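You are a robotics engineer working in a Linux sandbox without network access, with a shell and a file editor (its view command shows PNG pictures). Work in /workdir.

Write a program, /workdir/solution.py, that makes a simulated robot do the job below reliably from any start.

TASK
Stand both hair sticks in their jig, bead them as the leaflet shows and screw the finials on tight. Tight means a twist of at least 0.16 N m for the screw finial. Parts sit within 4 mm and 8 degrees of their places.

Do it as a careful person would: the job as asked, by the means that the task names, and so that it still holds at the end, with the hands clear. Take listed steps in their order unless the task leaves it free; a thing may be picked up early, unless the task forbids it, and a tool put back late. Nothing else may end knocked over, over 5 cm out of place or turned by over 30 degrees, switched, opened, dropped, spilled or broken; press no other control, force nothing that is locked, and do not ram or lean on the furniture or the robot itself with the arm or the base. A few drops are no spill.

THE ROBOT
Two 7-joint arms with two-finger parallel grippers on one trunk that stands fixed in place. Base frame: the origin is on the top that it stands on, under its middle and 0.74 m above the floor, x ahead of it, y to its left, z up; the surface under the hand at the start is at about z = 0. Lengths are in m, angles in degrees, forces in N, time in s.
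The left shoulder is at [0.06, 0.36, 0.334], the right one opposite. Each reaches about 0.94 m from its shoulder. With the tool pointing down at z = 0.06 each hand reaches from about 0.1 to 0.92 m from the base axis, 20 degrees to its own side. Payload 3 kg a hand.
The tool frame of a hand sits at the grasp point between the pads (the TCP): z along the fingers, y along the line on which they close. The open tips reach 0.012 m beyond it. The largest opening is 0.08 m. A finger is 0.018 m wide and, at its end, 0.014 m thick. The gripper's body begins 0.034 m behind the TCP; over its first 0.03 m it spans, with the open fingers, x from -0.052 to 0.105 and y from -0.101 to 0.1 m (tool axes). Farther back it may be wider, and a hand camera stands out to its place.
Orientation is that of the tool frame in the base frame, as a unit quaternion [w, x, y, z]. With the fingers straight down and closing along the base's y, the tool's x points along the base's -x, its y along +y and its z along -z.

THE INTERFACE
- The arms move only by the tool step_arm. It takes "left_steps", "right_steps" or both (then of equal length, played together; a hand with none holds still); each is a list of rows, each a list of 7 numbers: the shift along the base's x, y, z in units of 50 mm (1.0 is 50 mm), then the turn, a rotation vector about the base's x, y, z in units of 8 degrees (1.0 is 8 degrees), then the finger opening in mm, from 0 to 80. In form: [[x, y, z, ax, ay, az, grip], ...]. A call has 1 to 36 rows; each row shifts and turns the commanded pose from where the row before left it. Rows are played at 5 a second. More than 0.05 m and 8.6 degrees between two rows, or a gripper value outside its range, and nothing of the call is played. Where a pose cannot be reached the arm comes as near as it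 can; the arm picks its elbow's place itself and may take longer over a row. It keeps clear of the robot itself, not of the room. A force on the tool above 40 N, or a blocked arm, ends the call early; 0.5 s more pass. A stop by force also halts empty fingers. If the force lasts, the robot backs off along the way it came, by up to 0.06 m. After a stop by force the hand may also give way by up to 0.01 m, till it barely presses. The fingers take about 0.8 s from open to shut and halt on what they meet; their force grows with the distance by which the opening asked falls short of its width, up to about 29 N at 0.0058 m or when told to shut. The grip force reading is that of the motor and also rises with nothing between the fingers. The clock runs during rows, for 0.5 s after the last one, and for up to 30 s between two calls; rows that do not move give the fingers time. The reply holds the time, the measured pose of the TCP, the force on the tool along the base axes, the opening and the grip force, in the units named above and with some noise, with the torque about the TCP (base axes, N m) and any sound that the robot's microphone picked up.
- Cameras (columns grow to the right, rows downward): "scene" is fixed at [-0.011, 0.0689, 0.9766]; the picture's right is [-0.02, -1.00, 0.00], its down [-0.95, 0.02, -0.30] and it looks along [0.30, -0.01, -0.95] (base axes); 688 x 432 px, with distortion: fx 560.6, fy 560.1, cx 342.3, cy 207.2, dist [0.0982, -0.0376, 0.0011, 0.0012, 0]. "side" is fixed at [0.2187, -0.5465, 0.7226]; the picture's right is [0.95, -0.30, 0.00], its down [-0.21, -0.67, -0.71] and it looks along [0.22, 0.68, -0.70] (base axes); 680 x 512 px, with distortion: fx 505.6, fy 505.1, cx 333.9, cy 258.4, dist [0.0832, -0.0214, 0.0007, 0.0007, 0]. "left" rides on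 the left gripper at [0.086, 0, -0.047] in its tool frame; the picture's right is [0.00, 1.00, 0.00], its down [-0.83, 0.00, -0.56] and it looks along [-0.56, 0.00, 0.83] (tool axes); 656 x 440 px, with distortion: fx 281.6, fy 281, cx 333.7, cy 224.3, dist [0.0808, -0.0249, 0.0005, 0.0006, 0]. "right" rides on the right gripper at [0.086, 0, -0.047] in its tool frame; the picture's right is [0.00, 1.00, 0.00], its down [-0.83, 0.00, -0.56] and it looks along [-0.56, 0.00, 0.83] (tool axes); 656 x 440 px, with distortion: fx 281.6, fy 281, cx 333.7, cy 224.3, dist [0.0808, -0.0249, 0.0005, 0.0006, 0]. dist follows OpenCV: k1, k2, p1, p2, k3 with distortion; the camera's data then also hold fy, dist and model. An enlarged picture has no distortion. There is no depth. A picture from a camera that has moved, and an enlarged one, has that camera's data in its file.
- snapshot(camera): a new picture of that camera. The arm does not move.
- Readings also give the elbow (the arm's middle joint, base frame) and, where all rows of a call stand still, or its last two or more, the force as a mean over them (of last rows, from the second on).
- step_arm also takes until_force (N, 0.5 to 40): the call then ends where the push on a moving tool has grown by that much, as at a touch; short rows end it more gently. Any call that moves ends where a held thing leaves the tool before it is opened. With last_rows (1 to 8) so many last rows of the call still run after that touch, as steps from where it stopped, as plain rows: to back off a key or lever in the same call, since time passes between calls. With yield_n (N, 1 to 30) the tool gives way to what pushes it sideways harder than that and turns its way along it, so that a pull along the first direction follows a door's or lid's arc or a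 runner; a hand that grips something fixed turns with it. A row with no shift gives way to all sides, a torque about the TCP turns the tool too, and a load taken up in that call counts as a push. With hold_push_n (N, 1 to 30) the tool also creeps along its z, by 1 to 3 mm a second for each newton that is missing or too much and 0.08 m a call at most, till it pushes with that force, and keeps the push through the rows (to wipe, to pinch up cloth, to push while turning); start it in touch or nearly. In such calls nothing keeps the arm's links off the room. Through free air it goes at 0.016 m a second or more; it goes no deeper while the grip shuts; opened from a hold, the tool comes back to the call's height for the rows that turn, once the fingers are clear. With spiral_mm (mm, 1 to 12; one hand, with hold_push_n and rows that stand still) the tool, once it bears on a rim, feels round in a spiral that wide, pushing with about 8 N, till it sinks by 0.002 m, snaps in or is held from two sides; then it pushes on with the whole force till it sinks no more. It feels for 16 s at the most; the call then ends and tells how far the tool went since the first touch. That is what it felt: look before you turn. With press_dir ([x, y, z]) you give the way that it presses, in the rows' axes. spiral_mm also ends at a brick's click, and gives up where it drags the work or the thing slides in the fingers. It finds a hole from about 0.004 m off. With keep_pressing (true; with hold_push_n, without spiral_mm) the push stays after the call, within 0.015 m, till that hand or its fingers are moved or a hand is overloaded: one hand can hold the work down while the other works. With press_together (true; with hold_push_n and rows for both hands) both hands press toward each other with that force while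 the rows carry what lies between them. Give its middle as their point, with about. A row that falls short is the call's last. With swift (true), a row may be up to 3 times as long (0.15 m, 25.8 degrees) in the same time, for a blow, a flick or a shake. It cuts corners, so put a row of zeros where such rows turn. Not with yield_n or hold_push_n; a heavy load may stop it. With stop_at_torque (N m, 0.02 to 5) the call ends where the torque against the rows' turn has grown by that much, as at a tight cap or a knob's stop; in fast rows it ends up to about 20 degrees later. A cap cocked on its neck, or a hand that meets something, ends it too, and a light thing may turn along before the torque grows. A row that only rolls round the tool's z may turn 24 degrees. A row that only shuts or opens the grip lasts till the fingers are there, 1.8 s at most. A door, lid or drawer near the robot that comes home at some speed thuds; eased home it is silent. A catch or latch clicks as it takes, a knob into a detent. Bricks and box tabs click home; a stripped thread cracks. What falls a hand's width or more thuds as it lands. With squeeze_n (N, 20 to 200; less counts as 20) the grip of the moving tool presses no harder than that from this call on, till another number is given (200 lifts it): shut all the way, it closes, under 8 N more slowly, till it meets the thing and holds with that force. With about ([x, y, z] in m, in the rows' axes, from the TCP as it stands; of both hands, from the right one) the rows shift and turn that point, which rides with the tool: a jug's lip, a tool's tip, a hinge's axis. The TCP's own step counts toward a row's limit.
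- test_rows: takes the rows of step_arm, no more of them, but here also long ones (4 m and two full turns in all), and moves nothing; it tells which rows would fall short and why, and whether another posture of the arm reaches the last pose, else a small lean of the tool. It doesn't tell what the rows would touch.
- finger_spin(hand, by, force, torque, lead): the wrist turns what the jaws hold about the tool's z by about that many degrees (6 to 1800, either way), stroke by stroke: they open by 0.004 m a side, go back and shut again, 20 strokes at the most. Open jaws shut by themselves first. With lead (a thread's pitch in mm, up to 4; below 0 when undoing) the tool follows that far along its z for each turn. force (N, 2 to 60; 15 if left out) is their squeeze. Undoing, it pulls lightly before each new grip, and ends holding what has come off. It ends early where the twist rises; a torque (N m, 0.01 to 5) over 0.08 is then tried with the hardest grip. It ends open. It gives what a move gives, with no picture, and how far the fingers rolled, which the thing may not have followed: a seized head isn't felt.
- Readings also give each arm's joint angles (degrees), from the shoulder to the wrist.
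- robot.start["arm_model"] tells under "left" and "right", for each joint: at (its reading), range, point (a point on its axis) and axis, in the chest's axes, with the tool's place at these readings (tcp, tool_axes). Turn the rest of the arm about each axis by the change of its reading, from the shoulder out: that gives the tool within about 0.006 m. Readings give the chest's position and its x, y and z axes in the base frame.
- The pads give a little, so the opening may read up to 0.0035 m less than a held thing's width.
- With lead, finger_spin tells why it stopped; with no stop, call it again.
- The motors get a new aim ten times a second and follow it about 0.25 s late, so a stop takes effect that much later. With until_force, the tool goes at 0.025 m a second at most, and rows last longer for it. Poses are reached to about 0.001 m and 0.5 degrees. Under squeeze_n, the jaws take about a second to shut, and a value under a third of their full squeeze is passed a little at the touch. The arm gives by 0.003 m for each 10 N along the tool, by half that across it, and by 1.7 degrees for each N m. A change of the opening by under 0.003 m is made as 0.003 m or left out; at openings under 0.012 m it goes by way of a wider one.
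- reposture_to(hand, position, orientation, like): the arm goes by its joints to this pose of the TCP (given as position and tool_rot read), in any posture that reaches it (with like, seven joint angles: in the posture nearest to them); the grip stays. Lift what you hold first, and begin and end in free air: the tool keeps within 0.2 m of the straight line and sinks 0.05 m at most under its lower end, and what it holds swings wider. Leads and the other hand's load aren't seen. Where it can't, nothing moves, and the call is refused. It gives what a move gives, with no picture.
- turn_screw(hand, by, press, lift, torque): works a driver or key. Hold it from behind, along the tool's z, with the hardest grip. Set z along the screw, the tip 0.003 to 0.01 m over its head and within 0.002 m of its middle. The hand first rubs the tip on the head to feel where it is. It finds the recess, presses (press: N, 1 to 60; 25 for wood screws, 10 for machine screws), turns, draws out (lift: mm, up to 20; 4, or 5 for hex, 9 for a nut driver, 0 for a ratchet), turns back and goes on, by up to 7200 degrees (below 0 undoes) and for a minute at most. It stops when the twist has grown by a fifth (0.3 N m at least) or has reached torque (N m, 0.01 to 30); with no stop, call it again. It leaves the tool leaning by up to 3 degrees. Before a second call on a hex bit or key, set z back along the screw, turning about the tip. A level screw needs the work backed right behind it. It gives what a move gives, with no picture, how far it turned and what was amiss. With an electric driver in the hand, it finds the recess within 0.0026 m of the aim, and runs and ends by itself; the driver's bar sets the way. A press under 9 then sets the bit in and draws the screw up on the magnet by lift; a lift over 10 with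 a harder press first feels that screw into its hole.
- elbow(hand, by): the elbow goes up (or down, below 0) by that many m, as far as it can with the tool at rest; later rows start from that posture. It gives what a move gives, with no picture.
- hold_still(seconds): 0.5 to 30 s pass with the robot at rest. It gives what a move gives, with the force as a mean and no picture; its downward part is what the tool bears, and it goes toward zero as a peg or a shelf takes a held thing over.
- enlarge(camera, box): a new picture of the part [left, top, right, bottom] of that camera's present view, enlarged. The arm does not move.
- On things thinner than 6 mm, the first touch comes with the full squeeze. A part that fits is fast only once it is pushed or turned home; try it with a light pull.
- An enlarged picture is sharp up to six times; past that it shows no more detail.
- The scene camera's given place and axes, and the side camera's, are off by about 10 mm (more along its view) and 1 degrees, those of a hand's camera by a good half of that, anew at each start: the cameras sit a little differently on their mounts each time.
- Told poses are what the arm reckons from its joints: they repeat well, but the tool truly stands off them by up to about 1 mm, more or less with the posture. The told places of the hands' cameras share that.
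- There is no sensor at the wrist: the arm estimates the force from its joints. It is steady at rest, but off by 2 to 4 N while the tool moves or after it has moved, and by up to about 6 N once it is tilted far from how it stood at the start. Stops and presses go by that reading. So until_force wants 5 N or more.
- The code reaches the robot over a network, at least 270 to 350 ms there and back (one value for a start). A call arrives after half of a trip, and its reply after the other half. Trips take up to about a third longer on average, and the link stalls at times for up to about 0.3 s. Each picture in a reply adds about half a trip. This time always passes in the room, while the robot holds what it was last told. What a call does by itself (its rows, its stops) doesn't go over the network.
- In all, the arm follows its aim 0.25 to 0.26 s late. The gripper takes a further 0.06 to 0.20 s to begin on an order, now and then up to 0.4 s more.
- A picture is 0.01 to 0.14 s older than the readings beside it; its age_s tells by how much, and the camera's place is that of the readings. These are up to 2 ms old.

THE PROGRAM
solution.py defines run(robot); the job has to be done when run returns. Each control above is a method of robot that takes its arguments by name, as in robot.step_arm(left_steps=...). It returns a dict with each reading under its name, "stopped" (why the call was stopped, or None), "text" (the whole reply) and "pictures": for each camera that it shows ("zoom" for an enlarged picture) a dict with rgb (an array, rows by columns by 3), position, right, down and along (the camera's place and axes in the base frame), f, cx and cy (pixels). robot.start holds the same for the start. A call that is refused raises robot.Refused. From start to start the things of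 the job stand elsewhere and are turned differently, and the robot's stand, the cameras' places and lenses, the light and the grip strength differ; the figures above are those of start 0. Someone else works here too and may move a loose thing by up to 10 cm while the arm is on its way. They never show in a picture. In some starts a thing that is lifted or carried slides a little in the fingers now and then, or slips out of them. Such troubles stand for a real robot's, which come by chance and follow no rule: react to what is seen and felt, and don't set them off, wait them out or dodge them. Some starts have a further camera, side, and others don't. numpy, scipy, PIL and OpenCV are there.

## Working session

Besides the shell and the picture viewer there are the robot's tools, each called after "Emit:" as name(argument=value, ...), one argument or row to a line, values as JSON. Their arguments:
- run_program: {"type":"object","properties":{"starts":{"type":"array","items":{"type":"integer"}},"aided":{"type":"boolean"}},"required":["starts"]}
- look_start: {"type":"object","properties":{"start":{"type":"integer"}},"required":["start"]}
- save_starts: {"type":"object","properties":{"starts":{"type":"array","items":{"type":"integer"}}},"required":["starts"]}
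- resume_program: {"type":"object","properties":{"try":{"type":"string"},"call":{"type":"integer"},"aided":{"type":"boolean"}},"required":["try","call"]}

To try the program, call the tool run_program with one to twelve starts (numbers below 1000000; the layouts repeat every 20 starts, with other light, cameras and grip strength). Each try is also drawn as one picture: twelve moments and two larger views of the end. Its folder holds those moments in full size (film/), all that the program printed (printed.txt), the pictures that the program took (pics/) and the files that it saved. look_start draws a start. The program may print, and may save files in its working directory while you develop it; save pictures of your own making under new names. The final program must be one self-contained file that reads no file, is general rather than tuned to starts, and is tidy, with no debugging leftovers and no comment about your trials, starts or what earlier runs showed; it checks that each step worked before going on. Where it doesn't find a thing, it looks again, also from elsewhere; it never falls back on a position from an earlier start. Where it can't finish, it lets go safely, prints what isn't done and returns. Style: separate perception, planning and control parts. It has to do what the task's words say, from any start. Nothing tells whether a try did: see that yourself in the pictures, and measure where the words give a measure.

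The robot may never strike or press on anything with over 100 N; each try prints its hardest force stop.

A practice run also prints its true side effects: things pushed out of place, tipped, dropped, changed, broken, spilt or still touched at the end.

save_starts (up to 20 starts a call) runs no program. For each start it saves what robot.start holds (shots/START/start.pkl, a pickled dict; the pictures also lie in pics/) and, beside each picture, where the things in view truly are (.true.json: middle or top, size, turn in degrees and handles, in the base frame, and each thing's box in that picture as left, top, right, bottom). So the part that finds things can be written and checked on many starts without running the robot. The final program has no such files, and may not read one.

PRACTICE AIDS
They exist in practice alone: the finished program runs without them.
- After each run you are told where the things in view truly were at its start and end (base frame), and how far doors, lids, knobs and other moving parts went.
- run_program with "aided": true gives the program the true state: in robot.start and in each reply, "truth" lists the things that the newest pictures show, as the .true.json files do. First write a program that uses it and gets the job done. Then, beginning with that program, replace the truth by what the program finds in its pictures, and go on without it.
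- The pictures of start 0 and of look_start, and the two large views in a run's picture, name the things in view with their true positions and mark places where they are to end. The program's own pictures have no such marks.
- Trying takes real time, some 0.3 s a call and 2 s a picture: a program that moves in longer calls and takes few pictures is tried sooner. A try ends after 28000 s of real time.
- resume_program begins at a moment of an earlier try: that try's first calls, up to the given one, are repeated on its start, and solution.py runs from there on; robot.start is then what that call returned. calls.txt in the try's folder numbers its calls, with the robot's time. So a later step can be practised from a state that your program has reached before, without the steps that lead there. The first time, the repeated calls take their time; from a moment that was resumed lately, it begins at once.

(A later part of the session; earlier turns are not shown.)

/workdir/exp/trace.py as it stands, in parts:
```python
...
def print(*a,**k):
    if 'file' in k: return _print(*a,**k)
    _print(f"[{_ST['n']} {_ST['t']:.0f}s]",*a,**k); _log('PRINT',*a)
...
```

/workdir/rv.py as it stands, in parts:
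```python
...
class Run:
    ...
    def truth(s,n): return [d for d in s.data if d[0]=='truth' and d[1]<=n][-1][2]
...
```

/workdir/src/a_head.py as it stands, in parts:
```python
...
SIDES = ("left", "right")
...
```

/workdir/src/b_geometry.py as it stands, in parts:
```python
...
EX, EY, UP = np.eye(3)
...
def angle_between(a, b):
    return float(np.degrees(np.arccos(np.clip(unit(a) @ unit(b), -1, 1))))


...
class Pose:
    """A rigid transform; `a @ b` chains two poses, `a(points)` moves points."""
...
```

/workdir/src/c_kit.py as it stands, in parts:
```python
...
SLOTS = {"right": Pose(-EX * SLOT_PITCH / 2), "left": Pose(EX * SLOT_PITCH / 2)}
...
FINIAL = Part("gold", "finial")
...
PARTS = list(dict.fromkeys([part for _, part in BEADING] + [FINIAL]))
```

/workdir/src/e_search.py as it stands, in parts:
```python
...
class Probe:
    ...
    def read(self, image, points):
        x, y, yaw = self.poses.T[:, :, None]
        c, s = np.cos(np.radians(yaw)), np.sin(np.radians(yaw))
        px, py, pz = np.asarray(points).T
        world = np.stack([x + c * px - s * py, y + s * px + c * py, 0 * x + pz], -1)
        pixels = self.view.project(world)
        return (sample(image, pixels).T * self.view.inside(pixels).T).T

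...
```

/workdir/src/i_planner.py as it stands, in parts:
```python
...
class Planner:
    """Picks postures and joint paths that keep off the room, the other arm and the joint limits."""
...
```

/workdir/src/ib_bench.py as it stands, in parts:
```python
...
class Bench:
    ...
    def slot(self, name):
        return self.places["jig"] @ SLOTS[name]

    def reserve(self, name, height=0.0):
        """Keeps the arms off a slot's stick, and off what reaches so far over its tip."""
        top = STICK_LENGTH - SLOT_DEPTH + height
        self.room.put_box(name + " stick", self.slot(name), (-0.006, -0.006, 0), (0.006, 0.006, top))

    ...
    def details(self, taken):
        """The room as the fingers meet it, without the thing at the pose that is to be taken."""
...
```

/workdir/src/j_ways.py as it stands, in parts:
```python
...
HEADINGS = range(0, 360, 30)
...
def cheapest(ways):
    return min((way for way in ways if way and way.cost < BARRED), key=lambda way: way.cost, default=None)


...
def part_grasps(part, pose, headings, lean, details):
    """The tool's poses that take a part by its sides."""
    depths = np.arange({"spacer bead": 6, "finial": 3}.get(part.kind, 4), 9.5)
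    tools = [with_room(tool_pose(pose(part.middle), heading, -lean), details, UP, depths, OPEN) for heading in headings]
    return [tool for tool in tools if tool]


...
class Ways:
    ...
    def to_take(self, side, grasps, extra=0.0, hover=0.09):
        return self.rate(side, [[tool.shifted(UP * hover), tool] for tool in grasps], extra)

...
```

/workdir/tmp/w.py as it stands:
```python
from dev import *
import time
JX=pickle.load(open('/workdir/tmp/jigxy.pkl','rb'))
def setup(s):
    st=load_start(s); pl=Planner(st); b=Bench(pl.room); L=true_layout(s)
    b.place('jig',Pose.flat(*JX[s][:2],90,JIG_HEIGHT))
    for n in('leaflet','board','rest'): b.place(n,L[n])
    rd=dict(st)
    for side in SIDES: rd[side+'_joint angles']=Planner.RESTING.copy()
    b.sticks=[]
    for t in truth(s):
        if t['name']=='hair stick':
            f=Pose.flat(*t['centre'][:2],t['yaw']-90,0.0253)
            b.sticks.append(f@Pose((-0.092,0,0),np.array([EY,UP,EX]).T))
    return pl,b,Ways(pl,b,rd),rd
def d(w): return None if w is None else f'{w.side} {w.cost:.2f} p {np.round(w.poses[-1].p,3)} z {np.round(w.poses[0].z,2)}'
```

```bash
cd /workdir; cat > tmp/w4.py <<'E'
exec(open('tmp/w.py').read())
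import sys
for s in map(int,sys.argv[1:]):
    pl,b,ways,rd=setup(s); b.sticks=[]
    for n in SLOTS: b.reserve(n); b.tips[n]=Pose(b.slot(n).p+UP*0.129)
    K={'screw finial':FINIAL,'round bead':PARTS[0],'spacer bead':PARTS[1],'barrel bead':PARTS[2]}
    b.parts=[(K[t['name']],Pose((*t['centre'][:2],0.02))) for t in truth(s) if t['name'] in K]
    print(s,'jig',np.round(b.places['jig'].p,2),'leaflet',np.round(b.places['leaflet'].p,2))
    for p,pose in b.parts:
        o=''
        for al in (0.042,0.018):
            Planner.ALOOF=al; det=b.details(pose); c=[]
            for lean in (0,20):
                g=part_grasps(p,pose,HEADINGS,lean,det)
                c+=[cheapest(ways.to_take(side,g,hover=0.035)) for side in SIDES]
            w=cheapest(c)
            if al==0.042 and w and w.cost<3: break
            o+=' none' if not w else f' {w.side[0]}{w.cost:.1f} lean{angle_between(w.poses[0].z,-UP):.0f} {np.round(w.joints).astype(int).tolist()}'
        if o: print('  ',p.kind[0],np.round(pose.p[:2],3),o)
E
python3 - 1 9 4 < tmp/w4.py > tmp/o_0.txt & python3 - 6 12 < tmp/w4.py > tmp/o_5.txt; wait; cat tmp/o_0.txt tmp/o_5.txt
```

```text
1 jig [0.24 0.03 0.07] leaflet [0.44 0.13 0.  ]
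   r [ 0.056 -0.201]  none l3.1 lean20 [76, 28, 14, 128, 36, 19, 84]
   s [ 0.1  -0.22]  none l2.6 lean20 [55, 34, 27, 123, -75, 21, -94]
   b [ 0.145 -0.239]  none l2.7 lean20 [50, 40, 29, 111, 2, 39, 73]
   f [ 0.189 -0.258]  r8.5 lean0 [18, 6, 30, 167, 160, -9, 37] l1.7 lean20 [51, 42, 25, 103, 3, 44, 69]
9 jig [0.23 0.04 0.07] leaflet [0.44 0.05 0.  ]
   r [ 0.209 -0.27 ]  r6.9 lean0 [11, 7, 29, 165, 160, -9, 0] l0.6 lean0 [45, 46, 34, 102, -36, 43, -22]
4 jig [0.29 0.03 0.07] leaflet [ 0.46 -0.09  0.  ]
   r [ 0.185 -0.247]  l3.2 lean20 [33, 45, 40, 117, -68, 18, -146] l1.2 lean20 [50, 41, 26, 106, 3, 42, 69]
   f [ 0.153 -0.208]  r6.4 lean0 [39, 7, 28, 165, 160, -10, -3] l1.2 lean20 [58, 33, 19, 117, 15, 37, 63]
6 jig [0.28 0.47 0.07] leaflet [0.48 0.46 0.  ]
   r [0.208 0.27 ]  l7.0 lean0 [11, 7, 29, 165, 160, -9, 0] r0.6 lean0 [45, 46, 35, 102, -36, 44, -21]
12 jig [0.29 0.48 0.07] leaflet [0.52 0.5  0.  ]
   r [0.218 0.342]  none r2.9 lean20 [61, 63, 22, 62, -6, 72, 47]
   f [0.209 0.293]  none r0.9 lean0 [35, 59, 51, 95, -55, 55, -13]
```

```bash
cd /workdir; ls; wc -l src/*.py; cat build.py; cat ed.py
```

```text
build.py
dev.py
ed.py
exp
meas.py
mont.py
pics
runs
rv.py
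shots
solution.py
src
start0
tmp
tv.py
    14 src/a_head.py
   108 src/b_geometry.py
    75 src/c_kit.py
   115 src/d_view.py
   146 src/e_search.py
   113 src/f_fit.py
   126 src/g_shapes.py
    65 src/ga_eye.py
   192 src/gb_find.py
   136 src/h_arm.py
   155 src/i_planner.py
   109 src/ib_bench.py
   271 src/j_ways.py
   233 src/k_control.py
   180 src/l_scout.py
   374 src/m_job.py
  2412 total
import sys,glob
parts=[open(f).read() for f in sorted(glob.glob('/workdir/src/*.py'))]
parts+=['\n\n'+open(f'/workdir/exp/{n}.py').read() for n in sys.argv[1:]]
open('/workdir/solution.py','w').write(''.join(parts))
def sub(p,old,new):
    p='/workdir/src/'+p+'.py'; s=open(p).read(); assert s.count(old)>=1,(p,old[:60]); open(p,'w').write(s.replace(old,new))
def between(p,a,b,new):
    p='/workdir/src/'+p+'.py'; s=open(p).read(); i=s.index(a); j=s.index(b,i) if b else len(s); open(p,'w').write(s[:i]+new+s[j:])
```

```bash
cd /workdir; cat src/a_head.py src/b_geometry.py src/c_kit.py src/h_arm.py src/i_planner.py
```

```text
"""Stand two hair sticks in their jig, bead them as the leaflet shows and screw the finials on."""
import copy
import itertools
from dataclasses import dataclass
from functools import cached_property, partial

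import cv2
import numpy as np
from scipy.spatial.distance import cdist
from scipy.spatial.transform import Rotation

SIDES = ("left", "right")
OTHER = {"left": "right", "right": "left"}


# ======================================================================================
# Geometry
# ======================================================================================

EX, EY, UP = np.eye(3)
ORIGIN = np.zeros(3)
MM = 0.001


def unit(v):
    v = np.asarray(v, float)
    return v / np.linalg.norm(v, axis=-1, keepdims=True)


def turn(axis, degrees):
    return Rotation.from_rotvec(unit(axis) * np.radians(degrees)).as_matrix()


def rotvec(rot):
    return Rotation.from_matrix(rot).as_rotvec()


def angle_between(a, b):
    return float(np.degrees(np.arccos(np.clip(unit(a) @ unit(b), -1, 1))))


def turn_onto(a, b):
    """The smallest rotation that takes direction a to direction b."""
    axis = np.cross(unit(a), unit(b))
    return turn(axis, angle_between(a, b)) if np.linalg.norm(axis) > 1e-9 else np.eye(3)


def heading_of(direction):
    return float(np.degrees(np.arctan2(direction[1], direction[0])))


def wrap(degrees, period=360.0):
    return (degrees + period / 2) % period - period / 2


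class Pose:
    """A rigid transform; `a @ b` chains two poses, `a(points)` moves points."""

    def __init__(self, p=(0, 0, 0), rot=None):
        self.p = np.array(p, float)
        self.rot = np.eye(3) if rot is None else np.array(rot, float)

    @staticmethod
    def flat(x, y, yaw, z=0.0):
        return Pose((x, y, z), turn(UP, yaw))

    @staticmethod
    def small(twist):
        """From a shift in mm and a rotation vector in degrees."""
        twist = np.asarray(twist, float)
        return Pose(twist[:3] * MM, Rotation.from_rotvec(np.radians(twist[3:])).as_matrix())

    def __matmul__(self, other):
        return Pose(self.p + self.rot @ other.p, self.rot @ other.rot)

    def __call__(self, points):
        return np.asarray(points, float) @ self.rot.T + self.p

    def inverse(self):
        return Pose(-self.rot.T @ self.p, self.rot.T)

    def shifted(self, step):
        return Pose(self.p + step, self.rot)

    def turned(self, rot, about=None):
        about = self.p if about is None else about
        return Pose(about + rot @ (self.p - about), rot @ self.rot)

    def toward(self, other, share):
        spin = Rotation.from_rotvec(share * rotvec(other.rot @ self.rot.T)).as_matrix()
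        return Pose(self.p + share * (other.p - self.p), spin @ self.rot)

    def gap(self, other):
        """Distance in m and angle in degrees to another pose."""
        return (float(np.linalg.norm(other.p - self.p)),
                float(np.degrees(np.linalg.norm(rotvec(other.rot @ self.rot.T)))))

    @property
    def twist(self):
        """The shift in mm and the rotation vector in degrees."""
        return np.r_[self.p / MM, np.degrees(rotvec(self.rot))]

    @property
    def x(self):
        return self.rot[:, 0]

    @property
    def y(self):
        return self.rot[:, 1]

    @property
    def z(self):
        return self.rot[:, 2]

    @property
    def yaw(self):
        return heading_of(self.x)


def orthonormal(columns):
    u, _, vt = np.linalg.svd(np.array(columns, float).T)
    return u @ vt


# ======================================================================================
# The kit: sizes of its parts and the order that the leaflet gives
# ======================================================================================

# Jig frame: origin in the middle of its top, x along the block toward the robot's left.
JIG_LENGTH, JIG_WIDTH, JIG_HEIGHT = 150 * MM, 56 * MM, 66 * MM
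SLOT_PITCH, SLOT_DEPTH = 80 * MM, 55 * MM
SLOTS = {"right": Pose(-EX * SLOT_PITCH / 2), "left": Pose(EX * SLOT_PITCH / 2)}

# Bead board frame: y along its longer side.
BOARD_WIDTH, BOARD_LENGTH, BOARD_HEIGHT = 150 * MM, 190 * MM, 12 * MM
PEG_HEIGHT, PIN_HEIGHT = 20 * MM, 25 * MM
PEGS = np.array([(x, y, 0) for x in (-50, 0, 50) for y in (-72, -24, 24, 72)]) * MM + UP * PEG_HEIGHT

# Stick rest frame: x along the sticks, toward their rods.
REST_LENGTH, REST_WIDTH, REST_HEIGHT = 150 * MM, 100 * MM, 8 * MM
RAILS, RAIL_WIDTH, RAIL_HEIGHT = (-56 * MM, 24 * MM), 10 * MM, 22 * MM

FLAT_TOPS = {"jig": (JIG_LENGTH, JIG_WIDTH, JIG_HEIGHT), "board": (BOARD_WIDTH, BOARD_LENGTH, BOARD_HEIGHT),
             "rest": (REST_LENGTH, REST_WIDTH, REST_HEIGHT)}

# Stick frame: z from the blade's tip to the rod's end, x across the blade's width.
STICK_LENGTH, COLLAR_TOP = 184 * MM, 115 * MM
STICK_MIDDLE = UP * STICK_LENGTH / 2
THREAD_PITCH, TIGHT = 0.7 * MM, 0.16

# Leaflet frame: origin in the middle of its front foot line, x to the reader's right.
LEAFLET_WIDTH, LEAFLET_DEPTH, LEAFLET_HEIGHT, LEAFLET_LEAN = 0.42, 0.195, 0.265, 30.0

# Height and width of each kind of part; its frame has z along the bore, from its foot.
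PART_SIZES = {"round bead": (15 * MM, 18 * MM), "barrel bead": (16 * MM, 15 * MM),
              "spacer bead": (8 * MM, 16 * MM), "finial": (20 * MM, 19 * MM)}

# Log red over green and log blue over green.
COLOURS = {"red": (1.1, 0.0), "teal": (-0.9, 0.0), "purple": (0.33, 0.64), "white": (0.07, -0.09),
           "yellow": (0.22, -1.25), "gold": (0.28, -0.85), "wood": (0.24, -0.38)}


@dataclass(frozen=True)
class Part:
    colour: str
    kind: str

    def __str__(self):
        return f"{self.colour} {self.kind}"

    @property
    def height(self):
        return PART_SIZES[self.kind][0]

    @property
    def width(self):
        return PART_SIZES[self.kind][1]

    @property
    def middle(self):
        return UP * (8 * MM if self.kind == "finial" else self.height / 2)

    def unlike(self, chroma):
        """How far colours are from the part's own; under 1 is near."""
        own = np.array(COLOURS[self.colour])
        return np.linalg.norm((chroma - own) / (0.25 + 0.25 * abs(own)), axis=-1)


FINIAL = Part("gold", "finial")

# The leaflet's steps 3 to 7: which stick gets which bead, from the collar up.
BEADING = [("right", Part("red", "round bead")), ("left", Part("gold", "spacer bead")),
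           ("right", Part("yellow", "barrel bead")), ("left", Part("teal", "round bead")),
           ("right", Part("white", "barrel bead")), ("left", Part("white", "barrel bead")),
           ("right", Part("purple", "round bead")), ("left", Part("red", "round bead")),
           ("left", Part("gold", "spacer bead"))]
PARTS = list(dict.fromkeys([part for _, part in BEADING] + [FINIAL]))


# ======================================================================================
# Planning: the arms' kinematics and the room they may use
# ======================================================================================

# Balls (x, y, z, radius in the tool frame) that cover the wrist, the palm, its rear box and the camera.
HAND_BALLS = MM * np.array(
    [(0, 0, z, 48) for z in (-225, -195, -165, -140)] + [(0, 62, -132, 32), (0, -85, -112, 20)]
    + [(0, y, -86, 28) for y in np.linspace(-76, 76, 7)]
    + [(x, y, -46, 12) for x in (-8, 8) for y in np.linspace(-90, 90, 14)]
    + [(-43, y, z, 11.5) for y in (-7, 7) for z in (-53, -72)]
    + [(55, 0, -84, 12), (94, 0, -64, 27)])
BASE_BALLS = MM * np.array([(0, 0, 10, 74), (0, 0, 55, 68), (0, 0, 100, 62), (0, 0, 145, 60), (0, 0, 190, 60),
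                            (0, 0, 240, 68), (-40, -45, 0, 55), (-40, 45, 0, 55), (-70, 0, 30, 70)])
NO_LOAD = np.zeros((0, 4))


class ArmModel:
    """Kinematics of one arm, for many joint vectors (degrees) at once."""

    def __init__(self, model, chest):
        self.home = np.array(model["at"], float)
        self.low, self.high = np.array(model["range"], float).T
        self.points = chest(model["point"])
        self.axes = unit(np.array(model["axis"], float) @ chest.rot.T)
        self.home_tool = chest @ Pose(model["tcp"], orthonormal(model["tool_axes"]))
        self.cross = np.array([np.cross(np.eye(3), axis) for axis in self.axes])

    def links(self, joints):
        """Rotation and shift of each of the seven links, from the model's own posture."""
        angles = np.radians(np.atleast_2d(joints) - self.home)[:, :, None, None]
        spins = np.eye(3) + np.sin(angles) * self.cross + (1 - np.cos(angles)) * (self.cross @ self.cross)
        offsets = self.points - np.einsum("nkij,kj->nki", spins, self.points)
        rots, shifts = [spins[:, 0]], [offsets[:, 0]]
        for k in range(1, 7):
            shifts.append(shifts[-1] + np.einsum("nij,nj->ni", rots[-1], offsets[:, k]))
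            rots.append(rots[-1] @ spins[:, k])
        return np.stack(rots, 1), np.stack(shifts, 1)

    def tools(self, joints):
        rots, shifts = self.links(joints)
        return shifts[:, 6] + rots[:, 6] @ self.home_tool.p, rots[:, 6] @ self.home_tool.rot

    def tool(self, joints):
        place, rot = self.tools(joints)
        return Pose(place[0], rot[0])

    def hops(self, start, goal):
        """Postures on a straight joint move, so near to each other that the tool swings out little."""
        if np.all(abs(goal - start) <= (50, 40, 50, 50, 70, 70, 130)):
            places = self.tools(np.linspace(start, goal, 9))[0]
            swing = np.linalg.norm(places - np.linspace(places[0], places[-1], 9), axis=1).max()
            if swing < 0.08 and places[:, 2].min() > places[[0, -1], 2].min() - 0.03:
                return [goal]
        return self.hops(start, (start + goal) / 2) + self.hops((start + goal) / 2, goal)

    def solve(self, place, rot, seeds, rounds=40, keep=1.0):
        """Joints near each seed that put the tool at a pose, and which of them get there."""
        joints = np.array(np.atleast_2d(seeds), float)
        low, high = self.low + keep, self.high - keep
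        for _ in range(rounds):
            rots, shifts = self.links(joints)
            now = shifts[:, 6] + rots[:, 6] @ self.home_tool.p
            spin = Rotation.from_matrix(rot @ (rots[:, 6] @ self.home_tool.rot).transpose(0, 2, 1))
            error = np.concatenate([place - now, 0.3 * spin.as_rotvec()], 1)
            miss = np.linalg.norm(error, axis=1)
            if miss.max() < 1e-4:
                break
            axes = np.einsum("nkij,kj->nki", rots, self.axes)
            arms = now[:, None] - shifts - np.einsum("nkij,kj->nki", rots, self.points)
            jacobian = np.concatenate([np.cross(axes, arms), 0.3 * axes], 2)
            for _ in range(2):
                gram = jacobian.transpose(0, 2, 1) @ jacobian + (1e-5 + 0.02 * miss)[:, None, None] * np.eye(6)
                step = (jacobian @ np.linalg.solve(gram, error[:, :, None]))[:, :, 0]
                stuck = ((joints <= low) & (step < 0)) | ((joints >= high) & (step > 0))
                jacobian = jacobian * ~stuck[:, :, None]
            step = np.degrees(step)
            step *= np.minimum(1, 30 / (abs(step).max(1, keepdims=True) + 1e-9))
            joints = np.clip(joints + step, low, high)
        return joints, miss < 5e-4

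    @cached_property
    def body(self):
        """Balls that cover the arm: the link (-1 for the base), centre and radius of each."""
        shoulder, elbow, wrist = self.points[[1, 3, 4]]
        upper = shoulder + 0.316 * unit(self.points[2] - shoulder)
        lower = elbow + (wrist - elbow) - self.axes[4] * ((wrist - elbow) @ self.axes[4])
        foot = shoulder * (1, 1, 0)
        balls = [(-1, foot + (x, y, z), radius) for x, y, z, radius in BASE_BALLS]
        balls += [(1, shoulder + side * self.axes[1], 0.068) for side in (-0.065, 0, 0.065)]
        balls += [(2, shoulder + share * (upper - shoulder), 0.07) for share in (0.3, 0.55, 0.8)]
        balls += [(2, elbow + side * self.axes[3], 0.065) for side in (-0.055, 0, 0.055)]
        balls += [(4, lower + share * (wrist - lower), 0.068) for share in (0.2, 0.4, 0.6, 0.8)]
        balls += [(4, wrist + side * self.axes[5], 0.058) for side in (-0.065, 0, 0.065)]
        balls += [(6, self.home_tool(ball[:3]), ball[3]) for ball in HAND_BALLS]
        return tuple(np.array(column) for column in zip(*balls))

    def balls(self, joints, load=NO_LOAD):
        """Centres and radii of the arm's balls and of those that ride in the tool's frame."""
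        link, centre, radius = self.body
        link = np.r_[link, np.full(len(load), 6)]
        centre = np.r_[centre, self.home_tool(load[:, :3])]
        rots, shifts = self.links(joints)
        moved = np.einsum("nkij,kj->nki", rots[:, link], centre) + shifts[:, link]
        return np.where(link[:, None] < 0, centre, moved), np.r_[radius, load[:, 3]], link


class Room:
    """What the arms keep clear of: convex solids, each given by its faces."""

    def __init__(self):
        self.solids = {}
        self.put_box("table", Pose(), (-2, -2, -1), (2, 2, 0))
        self.put_box("mast foot", Pose(), (-0.06, -0.06, 0), (0.06, 0.06, 0.08))
        self.put_box("mast plate", Pose(), (-0.14, -0.04, 0), (0.085, 0.04, 0.13))
        self.put_box("mast", Pose(), (-0.17, -0.045, 0), (0.0, 0.045, 1.0))

    def put_box(self, name, pose, low, high):
        normals = np.r_[pose.rot.T, -pose.rot.T]
        self.solids[name] = normals, normals @ pose.p + np.r_[high, -np.array(low, float)]

    def put_easel(self, name, pose, width):
        """A card that leans back from its front foot line, which runs along the pose's x."""
        self.put_box(name, pose, (-width / 2, 0, 0), (width / 2, LEAFLET_DEPTH, LEAFLET_HEIGHT))
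        normals, offsets = self.solids[name]
        face = pose.rot @ turn(EX, -LEAFLET_LEAN) @ -EY
        self.solids[name] = np.r_[normals, [face]], np.r_[offsets, face @ pose.p]

    def without(self, *names):
        room = copy.copy(self)
        room.solids = {name: solid for name, solid in self.solids.items() if name not in names}
        return room

    def distance(self, points):
        return np.min([(points @ normals.T - offsets).max(-1) for normals, offsets in self.solids.values()], 0)


BARRED = 100.0


def tool_pose(place, heading, tilt):
    """A tool that points down, leaning by `tilt` so that its fingers point toward `heading`.

    Its camera is on the side opposite the heading: below the palm at a positive tilt and above
    it at a negative one. The fingers close level and across the heading.
    """
    return Pose(place, turn(UP, heading) @ turn(EY, -tilt) @ np.diag([-1.0, 1.0, -1.0]))


def finger_balls(opening):
    reach = opening * MM / 2
    return np.array([(0, side * (reach + out), z, 0.012) for side in (-1, 1)
                     for out, z in ((0.006, 0.001), (0.015, -0.022))])


@dataclass
class Choice:
    """An arm's posture at the start of a stretch of work, and what speaks against it."""
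    cost: float
    joints: np.ndarray


class Planner:
    """Picks postures and joint paths that keep off the room, the other arm and the joint limits."""

    RESTING = np.array([0.0, -40.0, 0.0, 115.0, 0.0, 105.0, 0.0])
    ALOOF = 0.042  # the robot refuses moves that come nearer to itself

    def __init__(self, start):
        chest = Pose(start["chest position"], orthonormal(start["chest axes"]))
        self.arms = {side: ArmModel(start["arm_model"][side], chest) for side in SIDES}
        self.room = Room()
        self.random = np.random.default_rng(0)
        self.shunned = {side: [] for side in SIDES}

    def other_balls(self, side, other_joints):
        """The balls of the other arm, in one posture or in several."""
        centres, radii, _ = self.arms[OTHER[side]].balls(other_joints, finger_balls(60))
        return centres.reshape(-1, 3), np.tile(radii, len(centres))

    def sees(self, side, tool, points, other_joints):
        """Whether a hand's camera has a free line of sight to all the points."""
        eye = (tool @ TOLD_MOUNT).p
        lines = np.concatenate([np.linspace(point + 0.06 * unit(eye - point), eye, 30) for point in points])
        others, radii = self.other_balls(side, other_joints)
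        return self.room.distance(lines).min() > 0 and (cdist(lines, others) - radii).min() > 0

    def clearance(self, side, joints, other_joints, load=NO_LOAD):
        centres, radii, link = self.arms[side].balls(joints, load)
        moving, root, tip = link >= 2, link <= 1, link >= 4
        tip[np.flatnonzero(tip)[:3]] = False
        gaps = (self.room.distance(centres[:, moving]) - radii[moving]).min(1)
        own = np.linalg.norm(centres[:, tip, None] - centres[:, None, root], axis=-1)
        gaps = np.minimum(gaps, (own - radii[tip, None] - radii[root]).min((1, 2)) - self.ALOOF)
        others, other_radii = self.other_balls(side, other_joints)
        apart = cdist(centres[:, moving].reshape(-1, 3), others).reshape(len(centres), -1, len(others))
        return np.minimum(gaps, (apart - radii[moving, None] - other_radii).min((1, 2)) - self.ALOOF)

    def strain(self, side, joints, other_joints):
        """What speaks against each posture: nearness to limits, to full stretch and to things."""
        arm = self.arms[side]
        margins = np.minimum(joints - arm.low, arm.high - joints)
        margins[:, 3] = np.minimum(margins[:, 3], joints[:, 3] - 30)
        gaps = self.clearance(side, joints, other_joints)
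        strain = (np.clip(1 - margins / 28, 0, None) ** 2).sum(1) * 2 + 3 * np.clip(1 - gaps / 0.03, 0, None) ** 2
        return strain + BARRED * ((margins.min(1) < 2) | (gaps < 2 * MM))

    def oddness(self, side, joints):
        """What speaks against twisted postures, a wrist bent over and postures that gave trouble."""
        twisted = 0.5 * (joints[:, 2] / 90) ** 2 + 0.25 * (joints[:, 4] / 90) ** 2
        shunned = sum(3.0 * (abs(joints - posture).max(1) < 25) for posture in self.shunned[side])
        return twisted + 2 * np.clip((20 - joints[:, 5]) / 20, 0, 1) + shunned

    def rate(self, side, options, joints, other_joints, seeds=14):
        """For each of several equally long lists of poses: the best way for an arm to follow it."""
        arm = self.arms[side]
        places = np.array([[pose.p for pose in option] for option in options])
        rots = np.array([[pose.rot for pose in option] for option in options])
        best = [Choice(BARRED * 9, self.RESTING) for _ in options]
        index = np.repeat(np.arange(len(options)), seeds)
        tried = self.random.normal(self.RESTING, (60, 35, 55, 25, 55, 35, 90), (len(index), 7))
        tried[::seeds] = joints
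        for spread in (30, 15, 0):
            first, good = arm.solve(places[index, 0], rots[index, 0], np.clip(tried, arm.low, arm.high), keep=4)
            index, first = index[good], first[good]
            if not len(index):
                break
            later, strain = first, self.strain(side, first, other_joints)
            for k in range(1, places.shape[1]):
                later, good = arm.solve(places[index, k], rots[index, k], later, rounds=12, keep=2.5)
                strain = np.maximum(strain, self.strain(side, later, other_joints) + BARRED * ~good)
            travel = abs(first - joints) @ (1, 1, 1, 1, 1, 1, 0.4) / 900
            for k, cost, posture in zip(index, strain + travel + self.oddness(side, first), first):
                if cost < best[k].cost:
                    best[k] = Choice(float(cost), posture)
            index = np.repeat(np.unique(index), seeds)
            tried = np.array([best[k].joints for k in index]) + self.random.normal(0, spread, (len(index), 7))
        return best

    def path(self, side, start, goal, other_joints, load, direct=True):
        """Postures to pass on straight joint moves from start to goal, or None."""
        arm = self.arms[side]
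        gaps = partial(self.clearance, side, other_joints=other_joints, load=load)
        ends = gaps(np.array([start, goal])) - 3 * MM

        def free(a, b, room=0.025):
            postures = np.linspace(a, b, int(abs(b - a).max() / 3) + 2)
            away = abs(postures[:, None] - [start, goal]).max(-1)
            return np.all(gaps(postures) >= np.minimum(room, (ends + away * MM / 3).min(1)))

        if direct and free(start, goal):
            return [goal]
        for spread, count in ((12, 1), (25, 1), (20, 2), (40, 2)):
            shares = np.arange(1, count + 1)[:, None] / (count + 1)
            vias = start + shares * (goal - start) + self.random.normal(0, spread, (300, count, 7))
            vias += self.random.uniform(0, 0.8, (300, 1, 1)) * (self.RESTING - vias) * (0, 1, 1, 1, 1, 1, 0)
            vias = np.clip(vias, arm.low + 4, arm.high - 4)
            roomy = gaps(vias.reshape(-1, 7)).reshape(-1, count).min(1) > 0.03
            routes = [np.r_[[start], via, [goal]] for via in vias[roomy]]
            routes.sort(key=lambda route: np.linalg.norm(np.diff(route, axis=0), axis=1).sum())
            for route in routes[:60]:
                if all(map(free, route, route[1:])):
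                    return list(route[1:])
        return self.explore(arm, start, goal, partial(free, room=0.015))

    def explore(self, arm, start, goal, free):
        """A winding path, from two trees of free moves that grow toward each other, or None."""
        trees = [[start]], [[goal]]
        for k in range(3000):
            aim = self.random.normal((start + goal + self.RESTING) / 3, 50)
            aim, branches = np.clip(aim, arm.low + 4, arm.high - 4), []
            for tree, stride in zip(trees[::1 - k % 2 * 2], (self.random.uniform(5, 40), 360)):
                branch = tree[np.argmin(cdist([aim], [branch[-1] for branch in tree]))]
                aim = branch[-1] + (aim - branch[-1]) * min(1, stride / (np.linalg.norm(aim - branch[-1]) + 1e-9))
                if not free(branch[-1], aim):
                    break
                tree.append(branch + [aim])
                branches.append(tree[-1])
            else:
                out, back = branches[::1 - k % 2 * 2]
                return shortened(out + back[-2::-1], free)[1:]
        return None


def shortened(route, free):
    """A route without the postures that it can do without."""
    if len(route) < 3:
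        return route
    ahead = next((k for k in range(len(route) - 1, 1, -1) if free(route[0], route[k])), 1)
    return [route[0]] + shortened(route[ahead:], free)
```

```bash
cd /workdir; cat src/ib_bench.py src/j_ways.py
```

```text
# ======================================================================================
# Planning: what is known of the bench
# ======================================================================================

class Bench:
    """The places of the kit's things. It keeps the planner's room in step with them."""

    def __init__(self, room):
        self.room = room
        self.places = {}
        self.sticks = []
        self.parts = []
        self.drops = []
        self.tips = {}
        self.beads = {name: [] for name in SLOTS}
        room.put_box("unseen", Pose(), (0.2, -2, 0), (2, 2, 0.29))

    def place(self, name, pose):
        self.places[name] = pose
        if name == "jig":
            x, y = pose.p[:2]
            self.room.put_box(name, pose, (-0.077, -0.03, -JIG_HEIGHT), (0.077, 0.03, 1 * MM))
            self.room.put_box("left wall", Pose(), (-2, y + 0.54, 0), (2, 3, 2))
            self.room.put_box("back wall", Pose(), (x + 0.44, -3, 0), (3, 3, 2))
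            self.room.put_box("next kit", Pose(), (-2, -2, 0), (2, y - 0.4, 0.06))
            self.room.put_easel("next leaflet", Pose.flat(x + 0.17, y - 0.9, -90), 0.9)
        elif name == "leaflet":
            self.room.put_easel(name, pose @ Pose(-5 * MM * EY), LEAFLET_WIDTH + 0.02)
            self.room.solids.pop("unseen", None)
        elif name == "board":
            self.room.put_box(name, pose, (-0.075, -0.095, 0), (0.075, 0.095, 0.041))
        elif name == "rest":
            self.room.put_box(name, pose, (-0.075, -0.05, 0), (0.075, 0.05, 0.028))

    def lay_stick(self, stick):
        """Enters a lying stick, in the place of any that was known to lie there."""
        self.sticks = [other for other in self.sticks
                       if np.any(abs(stick.inverse()(other(STICK_MIDDLE)) - STICK_MIDDLE) > (0.008, 0.008, 0.1))] + [stick]

    def forget_part(self, middle):
        self.parts = [(part, pose) for part, pose in self.parts if np.linalg.norm(pose(part.middle) - middle) > 5 * MM]

    def slot(self, name):
        return self.places["jig"] @ SLOTS[name]

    def reserve(self, name, height=0.0):
        """Keeps the arms off a slot's stick, and off what reaches so far over its tip."""
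        top = STICK_LENGTH - SLOT_DEPTH + height
        self.room.put_box(name + " stick", self.slot(name), (-0.006, -0.006, 0), (0.006, 0.006, top))

    def vacate(self, name):
        self.room.solids.pop(name + " stick", None)

    def seat(self, name):
        """Where the next part's foot comes to rest on a standing stick."""
        tip = self.tips[name].p
        return Pose(tip + unit(self.slot(name).p - tip) * self.bare(name))

    def bare(self, name):
        """The length of a stick's rod that is still without beads."""
        return STICK_LENGTH - COLLAR_TOP - sum(part.height for part in self.beads[name])

    def details(self, taken):
        """The room as the fingers meet it, without the thing at the pose that is to be taken."""
        room = self.room.without("board", "rest")
        board, rest = self.places.get("board"), self.places.get("rest")
        if board:
            room.put_box("board", board, (-0.075, -0.095, 0), (0.075, 0.095, BOARD_HEIGHT))
            for k, peg in enumerate(board(PEGS)):
                if np.linalg.norm(peg - taken.p) > 5 * MM:
                    room.put_box(f"peg {k}", Pose(peg * (1, 1, 0)), (-0.004, -0.004, 0), (0.004, 0.004, PIN_HEIGHT))
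        if rest:
            room.put_box("rest", rest, (-0.075, -0.05, 0), (0.075, 0.05, REST_HEIGHT))
            for x in RAILS:
                room.put_box(f"rail {x}", rest, (x - RAIL_WIDTH / 2, -0.05, 0), (x + RAIL_WIDTH / 2, 0.05, RAIL_HEIGHT))
        for k, (part, pose) in enumerate(self.parts):
            if pose is not taken:
                half = part.width / 2
                room.put_box(f"part {k}", pose, (-half, -half, 0), (half, half, part.height))
        for k, stick in enumerate(self.sticks):
            if stick.gap(taken)[0] > 5 * MM:
                room.put_box(f"stick {k}", stick, (-0.005, -0.005, 0), (0.005, 0.005, STICK_LENGTH))
        return room

    def ground(self, points):
        """The height of the flat top under each point."""
        heights = np.zeros(len(points))
        for name, (length, width, height) in FLAT_TOPS.items():
            if name in self.places:
                local = self.places[name].inverse()(points)[:, :2]
                heights[np.all(abs(local) < (length / 2, width / 2), 1)] = height
        return heights

    def resting_spots(self, near):
        """Points round another at which the middle of a stray part may be."""
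        spots = area_points(0.5, 0.5, 7 * MM, 3 * MM) + near * (1, 1, 0)
        return spots + np.outer(self.ground(spots), UP)

    def in_sight(self, point, eye):
        room = self.room.without("board", "rest", "next kit")
        return room.distance(np.linspace(point, eye, 100)).min() > 2 * MM

    def free_space(self, points):
        """How far points on the table are from all that is known to be there."""
        room = self.details(Pose(UP)).without("table")
        feet = np.array([(0.04, 0.36, 0), (0.04, -0.36, 0)])
        return np.minimum(room.distance(points + 5 * MM * UP), cdist(points, feet).min(1) - 0.11)


# ======================================================================================
# Planning: ways to look at things, to take them and to put them in place
# ======================================================================================

HEADINGS = range(0, 360, 30)
LEANS = 0, 12, 20, 28
OPEN, STICK_OPEN = 30, 24
ORBIT_STEP, STARTED = 30, 5 * MM


@dataclass(frozen=True)
class StickGrasp:
    """Where a stick is held, how far the hand leans over its rod and rolls round it, and what speaks against that."""
    along: float
    lean: float
    roll: float
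    cost: float

    @property
    def on_rod(self):
        return self.along > COLLAR_TOP


def stick_grasps(*places):
    return [StickGrasp(along * MM, lean, roll, cost + abs(roll) / 15)
            for along, lean, cost in places for roll in ((0, -14, 14) if along * MM > COLLAR_TOP else (0,))]


STANDING_GRASPS = stick_grasps((135, 30, 0.0), (165, 30, 0.2), (135, 15, 0.2), (165, 15, 0.3), (165, 0, 0.2), (76, 30, 0.0))
FETCHING_GRASPS = stick_grasps((76, 0, 0.0), (76, 15, 0.1), (45, 0, 0.3), (45, 15, 0.4), (135, 0, 1.0), (135, 15, 1.0))


@dataclass
class Way:
    """Poses for one hand to follow, with its posture at the first and what speaks against it all."""
    side: str
    poses: list
    joints: np.ndarray
    cost: float


def cheapest(ways):
    return min((way for way in ways if way and way.cost < BARRED), key=lambda way: way.cost, default=None)


def finger_points(opening):
    """Points all over the two fingers, in the tool's frame."""
    pad = itertools.product(np.linspace(-9, 9, 5), np.linspace(0, 14, 4), (11.5, 4, -4))
    stem = itertools.product((-10, 0, 10), (8, 16, 24), (-14, -24))
    points = np.array([*pad, *stem]) + (0, opening / 2, 0)
    return np.r_[points, points * (1, -1, 1)] * MM


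def with_room(tool, details, back, depths, opening):
    """The tool drawn back by the least of the depths at which its open fingers touch nothing."""
    for depth in depths:
        pose = tool.shifted(back * depth * MM)
        if details.distance(pose(finger_points(opening))).min() > 1 * MM:
            return pose
    return None


def viewpoint(point, distance, heading, elevation):
    """The tool's pose whose camera looks down at a point; past 90 degrees the hand is upside down."""
    tool = tool_pose(ORIGIN, heading, 55.8 - elevation)
    camera = tool @ TOLD_MOUNT
    return tool.shifted(point - distance * camera.z - camera.p)


def side_by_side(tool, apart):
    return [tool.shifted(side * apart / 2 * tool.y) for side in (-1, 1)]


def stick_grasp(stick, grasp, details):
    """The tool's pose that takes a lying stick with the camera over its blade, or None."""
    across = unit(np.cross(UP, stick.z))
    level = Pose(stick(UP * grasp.along), np.array([stick.z, across, np.cross(stick.z, across)]).T)
    tool = level @ Pose(rot=turn(EX, grasp.roll)) @ tool_pose(ORIGIN, 0, -grasp.lean)
    depths = (7, 8, 9) if grasp.lean == 15 or (grasp.lean == 0 and not grasp.on_rod) else (2.5, 6.5, 7.5, 8.5, 9.5, 10.2)
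    return with_room(tool, details, -tool.z, depths, STICK_OPEN)


def part_grasps(part, pose, headings, lean, details):
    """The tool's poses that take a part by its sides."""
    depths = np.arange({"spacer bead": 6, "finial": 3}.get(part.kind, 4), 9.5)
    tools = [with_room(tool_pose(pose(part.middle), heading, -lean), details, UP, depths, OPEN) for heading in headings]
    return [tool for tool in tools if tool]


def orbit(tool, centre, degrees, step=15.0):
    """The poses of a tool that turns clockwise about the vertical through a point."""
    angles = np.linspace(0, degrees, int(np.ceil(abs(degrees) / step - 1e-6)) + 1)
    return [tool.turned(turn(UP, -angle), centre) for angle in angles]


class Ways:
    """Plans ways for the hands, from the newest readings and what is known of the bench."""

    def __init__(self, planner, bench, readings):
        self.planner, self.bench, self.readings = planner, bench, readings

    def joints(self, side):
        return np.array(self.readings[side + "_joint angles"], float)

    def rate(self, side, options, extra=0.0, other_joints=Planner.RESTING):
        if not len(options):
            return []
        choices = self.planner.rate(side, options, self.joints(side), other_joints)
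        return [Way(side, poses, choice.joints, choice.cost + more)
                for poses, choice, more in zip(options, choices, np.broadcast_to(extra, len(options)))]

    def best(self, side, options, extra=0.0):
        return cheapest(self.rate(side, options, extra))

    def change(self, side):
        """What it costs to park the other arm first."""
        return 0.4 * (abs(self.joints(OTHER[side]) - Planner.RESTING).max() > 8)

    def to_look(self, point, distance, elevations=(90, 70), apart=0.08, sides=SIDES):
        """Two places side by side, from which either hand sees a point."""
        ways = []
        for side in sides:
            tools = [viewpoint(point, distance, heading, elevation) for heading in HEADINGS for elevation in elevations]
            options = [side_by_side(tool, apart) for tool in tools
                       if self.planner.sees(side, tool, [point], Planner.RESTING)]
            ways.append(self.best(side, options, self.change(side)))
        return cheapest(ways)

    def to_watch(self, side, slot, other_way):
        """Two places from which a hand sees the other one's stick over its slot, best along the jig."""
        other = self.planner.arms[OTHER[side]]
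        postures = [self.joints(OTHER[side])]
        for pose in other_way.poses[1:]:
            postures += list(other.solve(pose.p, pose.rot, postures[-1])[0])
        marks = slot.p + np.outer((0.003, 0.03, 0.06), UP)
        options, extra = [], []
        for heading, elevation, distance in itertools.product(range(10, 360, 20), (32, 47, 130, 145), (0.26, 0.34)):
            poses = side_by_side(viewpoint(marks[1], distance, heading, elevation), 0.09)
            if all(self.planner.sees(side, pose, marks, postures[:2]) for pose in poses):
                options.append(poses)
                extra.append(2 * np.cos(np.radians(heading)) ** 2 + 3 * distance)
        return cheapest(self.rate(side, options, extra, np.array(postures)))

    def to_take(self, side, grasps, extra=0.0, hover=0.09):
        return self.rate(side, [[tool.shifted(UP * hover), tool] for tool in grasps], extra)

    def to_stand(self, side, held, slot):
        """From over a slot down into it and away from the stick again."""
        options = []
        for yaw in (0, 180):
            tool = slot @ Pose.flat(0, 0, yaw) @ held.inverse()
            home = tool.shifted(-UP * SLOT_DEPTH)
            options.append([tool.shifted(UP * 0.025), tool, home, home.shifted(-0.035 * home.z)])
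        return self.best(side, options)

    def stick_takes(self, sticks, grasps):
        """All ways to take one of the sticks, the best first, each with its stick and grasp."""
        found = []
        for side in SIDES:
            choices = [(stick, grasp, stick_grasp(stick, grasp, details))
                       for stick, details in ((stick, self.bench.details(stick)) for stick in sticks) for grasp in grasps]
            choices = [choice for choice in choices if choice[2]]
            ways = self.to_take(side, [tool for *_, tool in choices], [grasp.cost for _, grasp, _ in choices])
            found += [(way, stick, grasp) for way, (stick, grasp, _) in zip(ways, choices) if way.cost < BARRED]
        return sorted(found, key=lambda take: take[0].cost)

    def to_take_for_standing(self, sticks, slot):
        """The way, the stick and the grasp that best get a stick into the slot, or None."""
        best, least, standing = None, 7.0, {}
        for way, stick, grasp in self.stick_takes(sticks, STANDING_GRASPS):
            if way.cost > least:
                break
            held = way.poses[-1].inverse() @ stick
            key = way.side, grasp, abs(held.x[1]) > 0.7
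            if key not in standing:
                standing[key] = self.to_stand(way.side, held, slot)
            if standing[key] and way.cost + standing[key].cost < least:
                best, least = (way, stick, grasp), way.cost + standing[key].cost
        return best

    def free_spots(self, near):
        """Points of the bare table, those with more room and nearer by first."""
        jig = self.bench.places["jig"].p
        spots = area_points(0.44, 0.8, 0.0, 0.04) + (0.4, jig[1], 0)
        worth = np.minimum(self.bench.free_space(spots), 0.1) - 0.1 * np.linalg.norm(spots - near * (1, 1, 0), axis=1)
        return spots[np.argsort(-worth)]

    def to_lay_for_standing(self, side, held, slot):
        """A way to lay a stick on the table where it can be taken anew and stood."""
        lying = [Pose.flat(*spot[:2], yaw, 7 * MM) @ Pose(-0.11 * EX, np.array([EY, UP, EX]).T)
                 for spot in self.free_spots(slot.p)[:24] for yaw in range(0, 360, 45)]
        lying = [stick for stick in lying
                 if self.bench.free_space(stick(np.outer(np.linspace(0, 0.2, 9), UP)) * (1, 1, 0)).min() > 0.035]
        upright = Pose.flat(0, 0, 0 if abs(held.x[1]) > 0.7 else 90)
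        flips = [upright, upright @ Pose.flat(0, 0, 180)]
        tools = [min((stick @ flip @ held.inverse() for flip in flips), key=lambda tool: tool.z[2]) for stick in lying]
        ways = sorted(zip(self.to_take(side, tools), lying), key=lambda pair: pair[0].cost)
        ways = [(way, stick) for way, stick in ways if way.cost < 3][:30]
        take = self.to_take_for_standing([stick for _, stick in ways], slot)
        return next((way for way, stick in ways if take and stick is take[1]), None)

    def to_lay(self, side, cargo):
        """A way to put something on the table just as it was taken."""
        tools = [Pose(spot + UP * 0.015, turn(UP, yaw) @ cargo.grasp.rot)
                 for spot in self.free_spots(cargo.grasp.p)[:8] for yaw in range(0, 360, 60)]
        reach = [self.bench.free_space((tool @ cargo.held)(cargo.hull) * (1, 1, 0)).min() for tool in tools]
        return cheapest(self.to_take(side, tools, 20 * np.clip(0.05 - np.array(reach), 0, None)))

    def over_rod(self, held, tip):
        """The tool's poses that put a held part's foot on a rod's tip."""
        return [Pose(tip.p, turn(UP, heading)) @ held.inverse() for heading in HEADINGS]

    def to_thread(self, side, held, tip):
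        """Two places to look at a rod's tip from, then onto the tip and down the rod."""
        options = [[*side_by_side(tool.shifted(UP * 0.025), 0.05), tool, tool.shifted(UP * (tip.p[2] - 0.022 - tool.p[2]))]
                   for tool in self.over_rod(held, tip)]
        return self.best(side, options)

    def to_screw(self, side, held, tip, extra=0.0):
        """Two places to look at a rod's tip from, then onto the tip and round it as far as may be."""
        ways = []
        for span in (240, 180, 120, 90, 60):
            options = [[*side_by_side(tool.shifted(UP * 0.025), 0.05), *orbit(tool.shifted(-UP * STARTED), tip.p, span, ORBIT_STEP)]
                       for tool in self.over_rod(held, tip)]
            ways.append(self.best(side, options, extra + 120 / span))
            if ways[-1] and ways[-1].cost < extra + 2.5:
                break
        return cheapest(ways)

    def to_take_part(self, part, pose, tip):
        """The best way to take a part such that it can be brought onto a rod, and the part's pose for that."""
        details = self.bench.details(pose)
        onward = self.to_screw if part is FINIAL else self.to_thread
        ends = [pose] if part is FINIAL else [pose, pose.turned(turn(pose.y, 180), pose(part.middle))]
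        if abs(pose.z[2]) > 0.97:
            ends = [max(ends, key=lambda end: end.z[2])]
            choices = [(HEADINGS, lean, lean / 20) for lean in LEANS]
        else:
            choices = [([heading_of(pose.z) + back], lean, 0.0) for lean in (0, 35, 20, -18, 45) for back in (0, 180)]
        best, least = None, BARRED
        for headings, lean, extra in choices:
            grasps = part_grasps(part, pose, headings, lean, details)
            for side in SIDES:
                take = cheapest(self.to_take(side, grasps, self.change(side) + extra, hover=0.035))
                for end in ends if take else ():
                    held = take.poses[-1].inverse() @ end
                    rest = held.z[2] < 0.4 and take.cost < least and onward(side, held, tip)
                    if rest and take.cost + rest.cost < least:
                        best, least = (take, end), take.cost + rest.cost
            if least < 3.5:
                break
        return best

    def to_fetch_part(self, part, pose):
        """The best way to take a part anyhow."""
        details = self.bench.details(pose)
        headings = heading_of(pose.z) + np.arange(0, 360, 15)
        grasps = [tool for lean in (0, 20, 35) for tool in part_grasps(part, pose, headings, lean, details)]
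        return cheapest(way for side in SIDES for way in self.to_take(side, grasps, hover=0.035))

    def to_tighten(self, tip):
        """A way to screw a finial that sits on a rod's tip, with either hand."""
        ways = []
        for lean in LEANS:
            held = tool_pose(FINIAL.middle + 3 * MM * UP, 0, -lean).inverse()
            ways += [self.to_screw(side, held, tip, self.change(side) + lean / 20) for side in SIDES]
            if cheapest(ways) and cheapest(ways).cost < 2.5:
                break
        return cheapest(ways)
```

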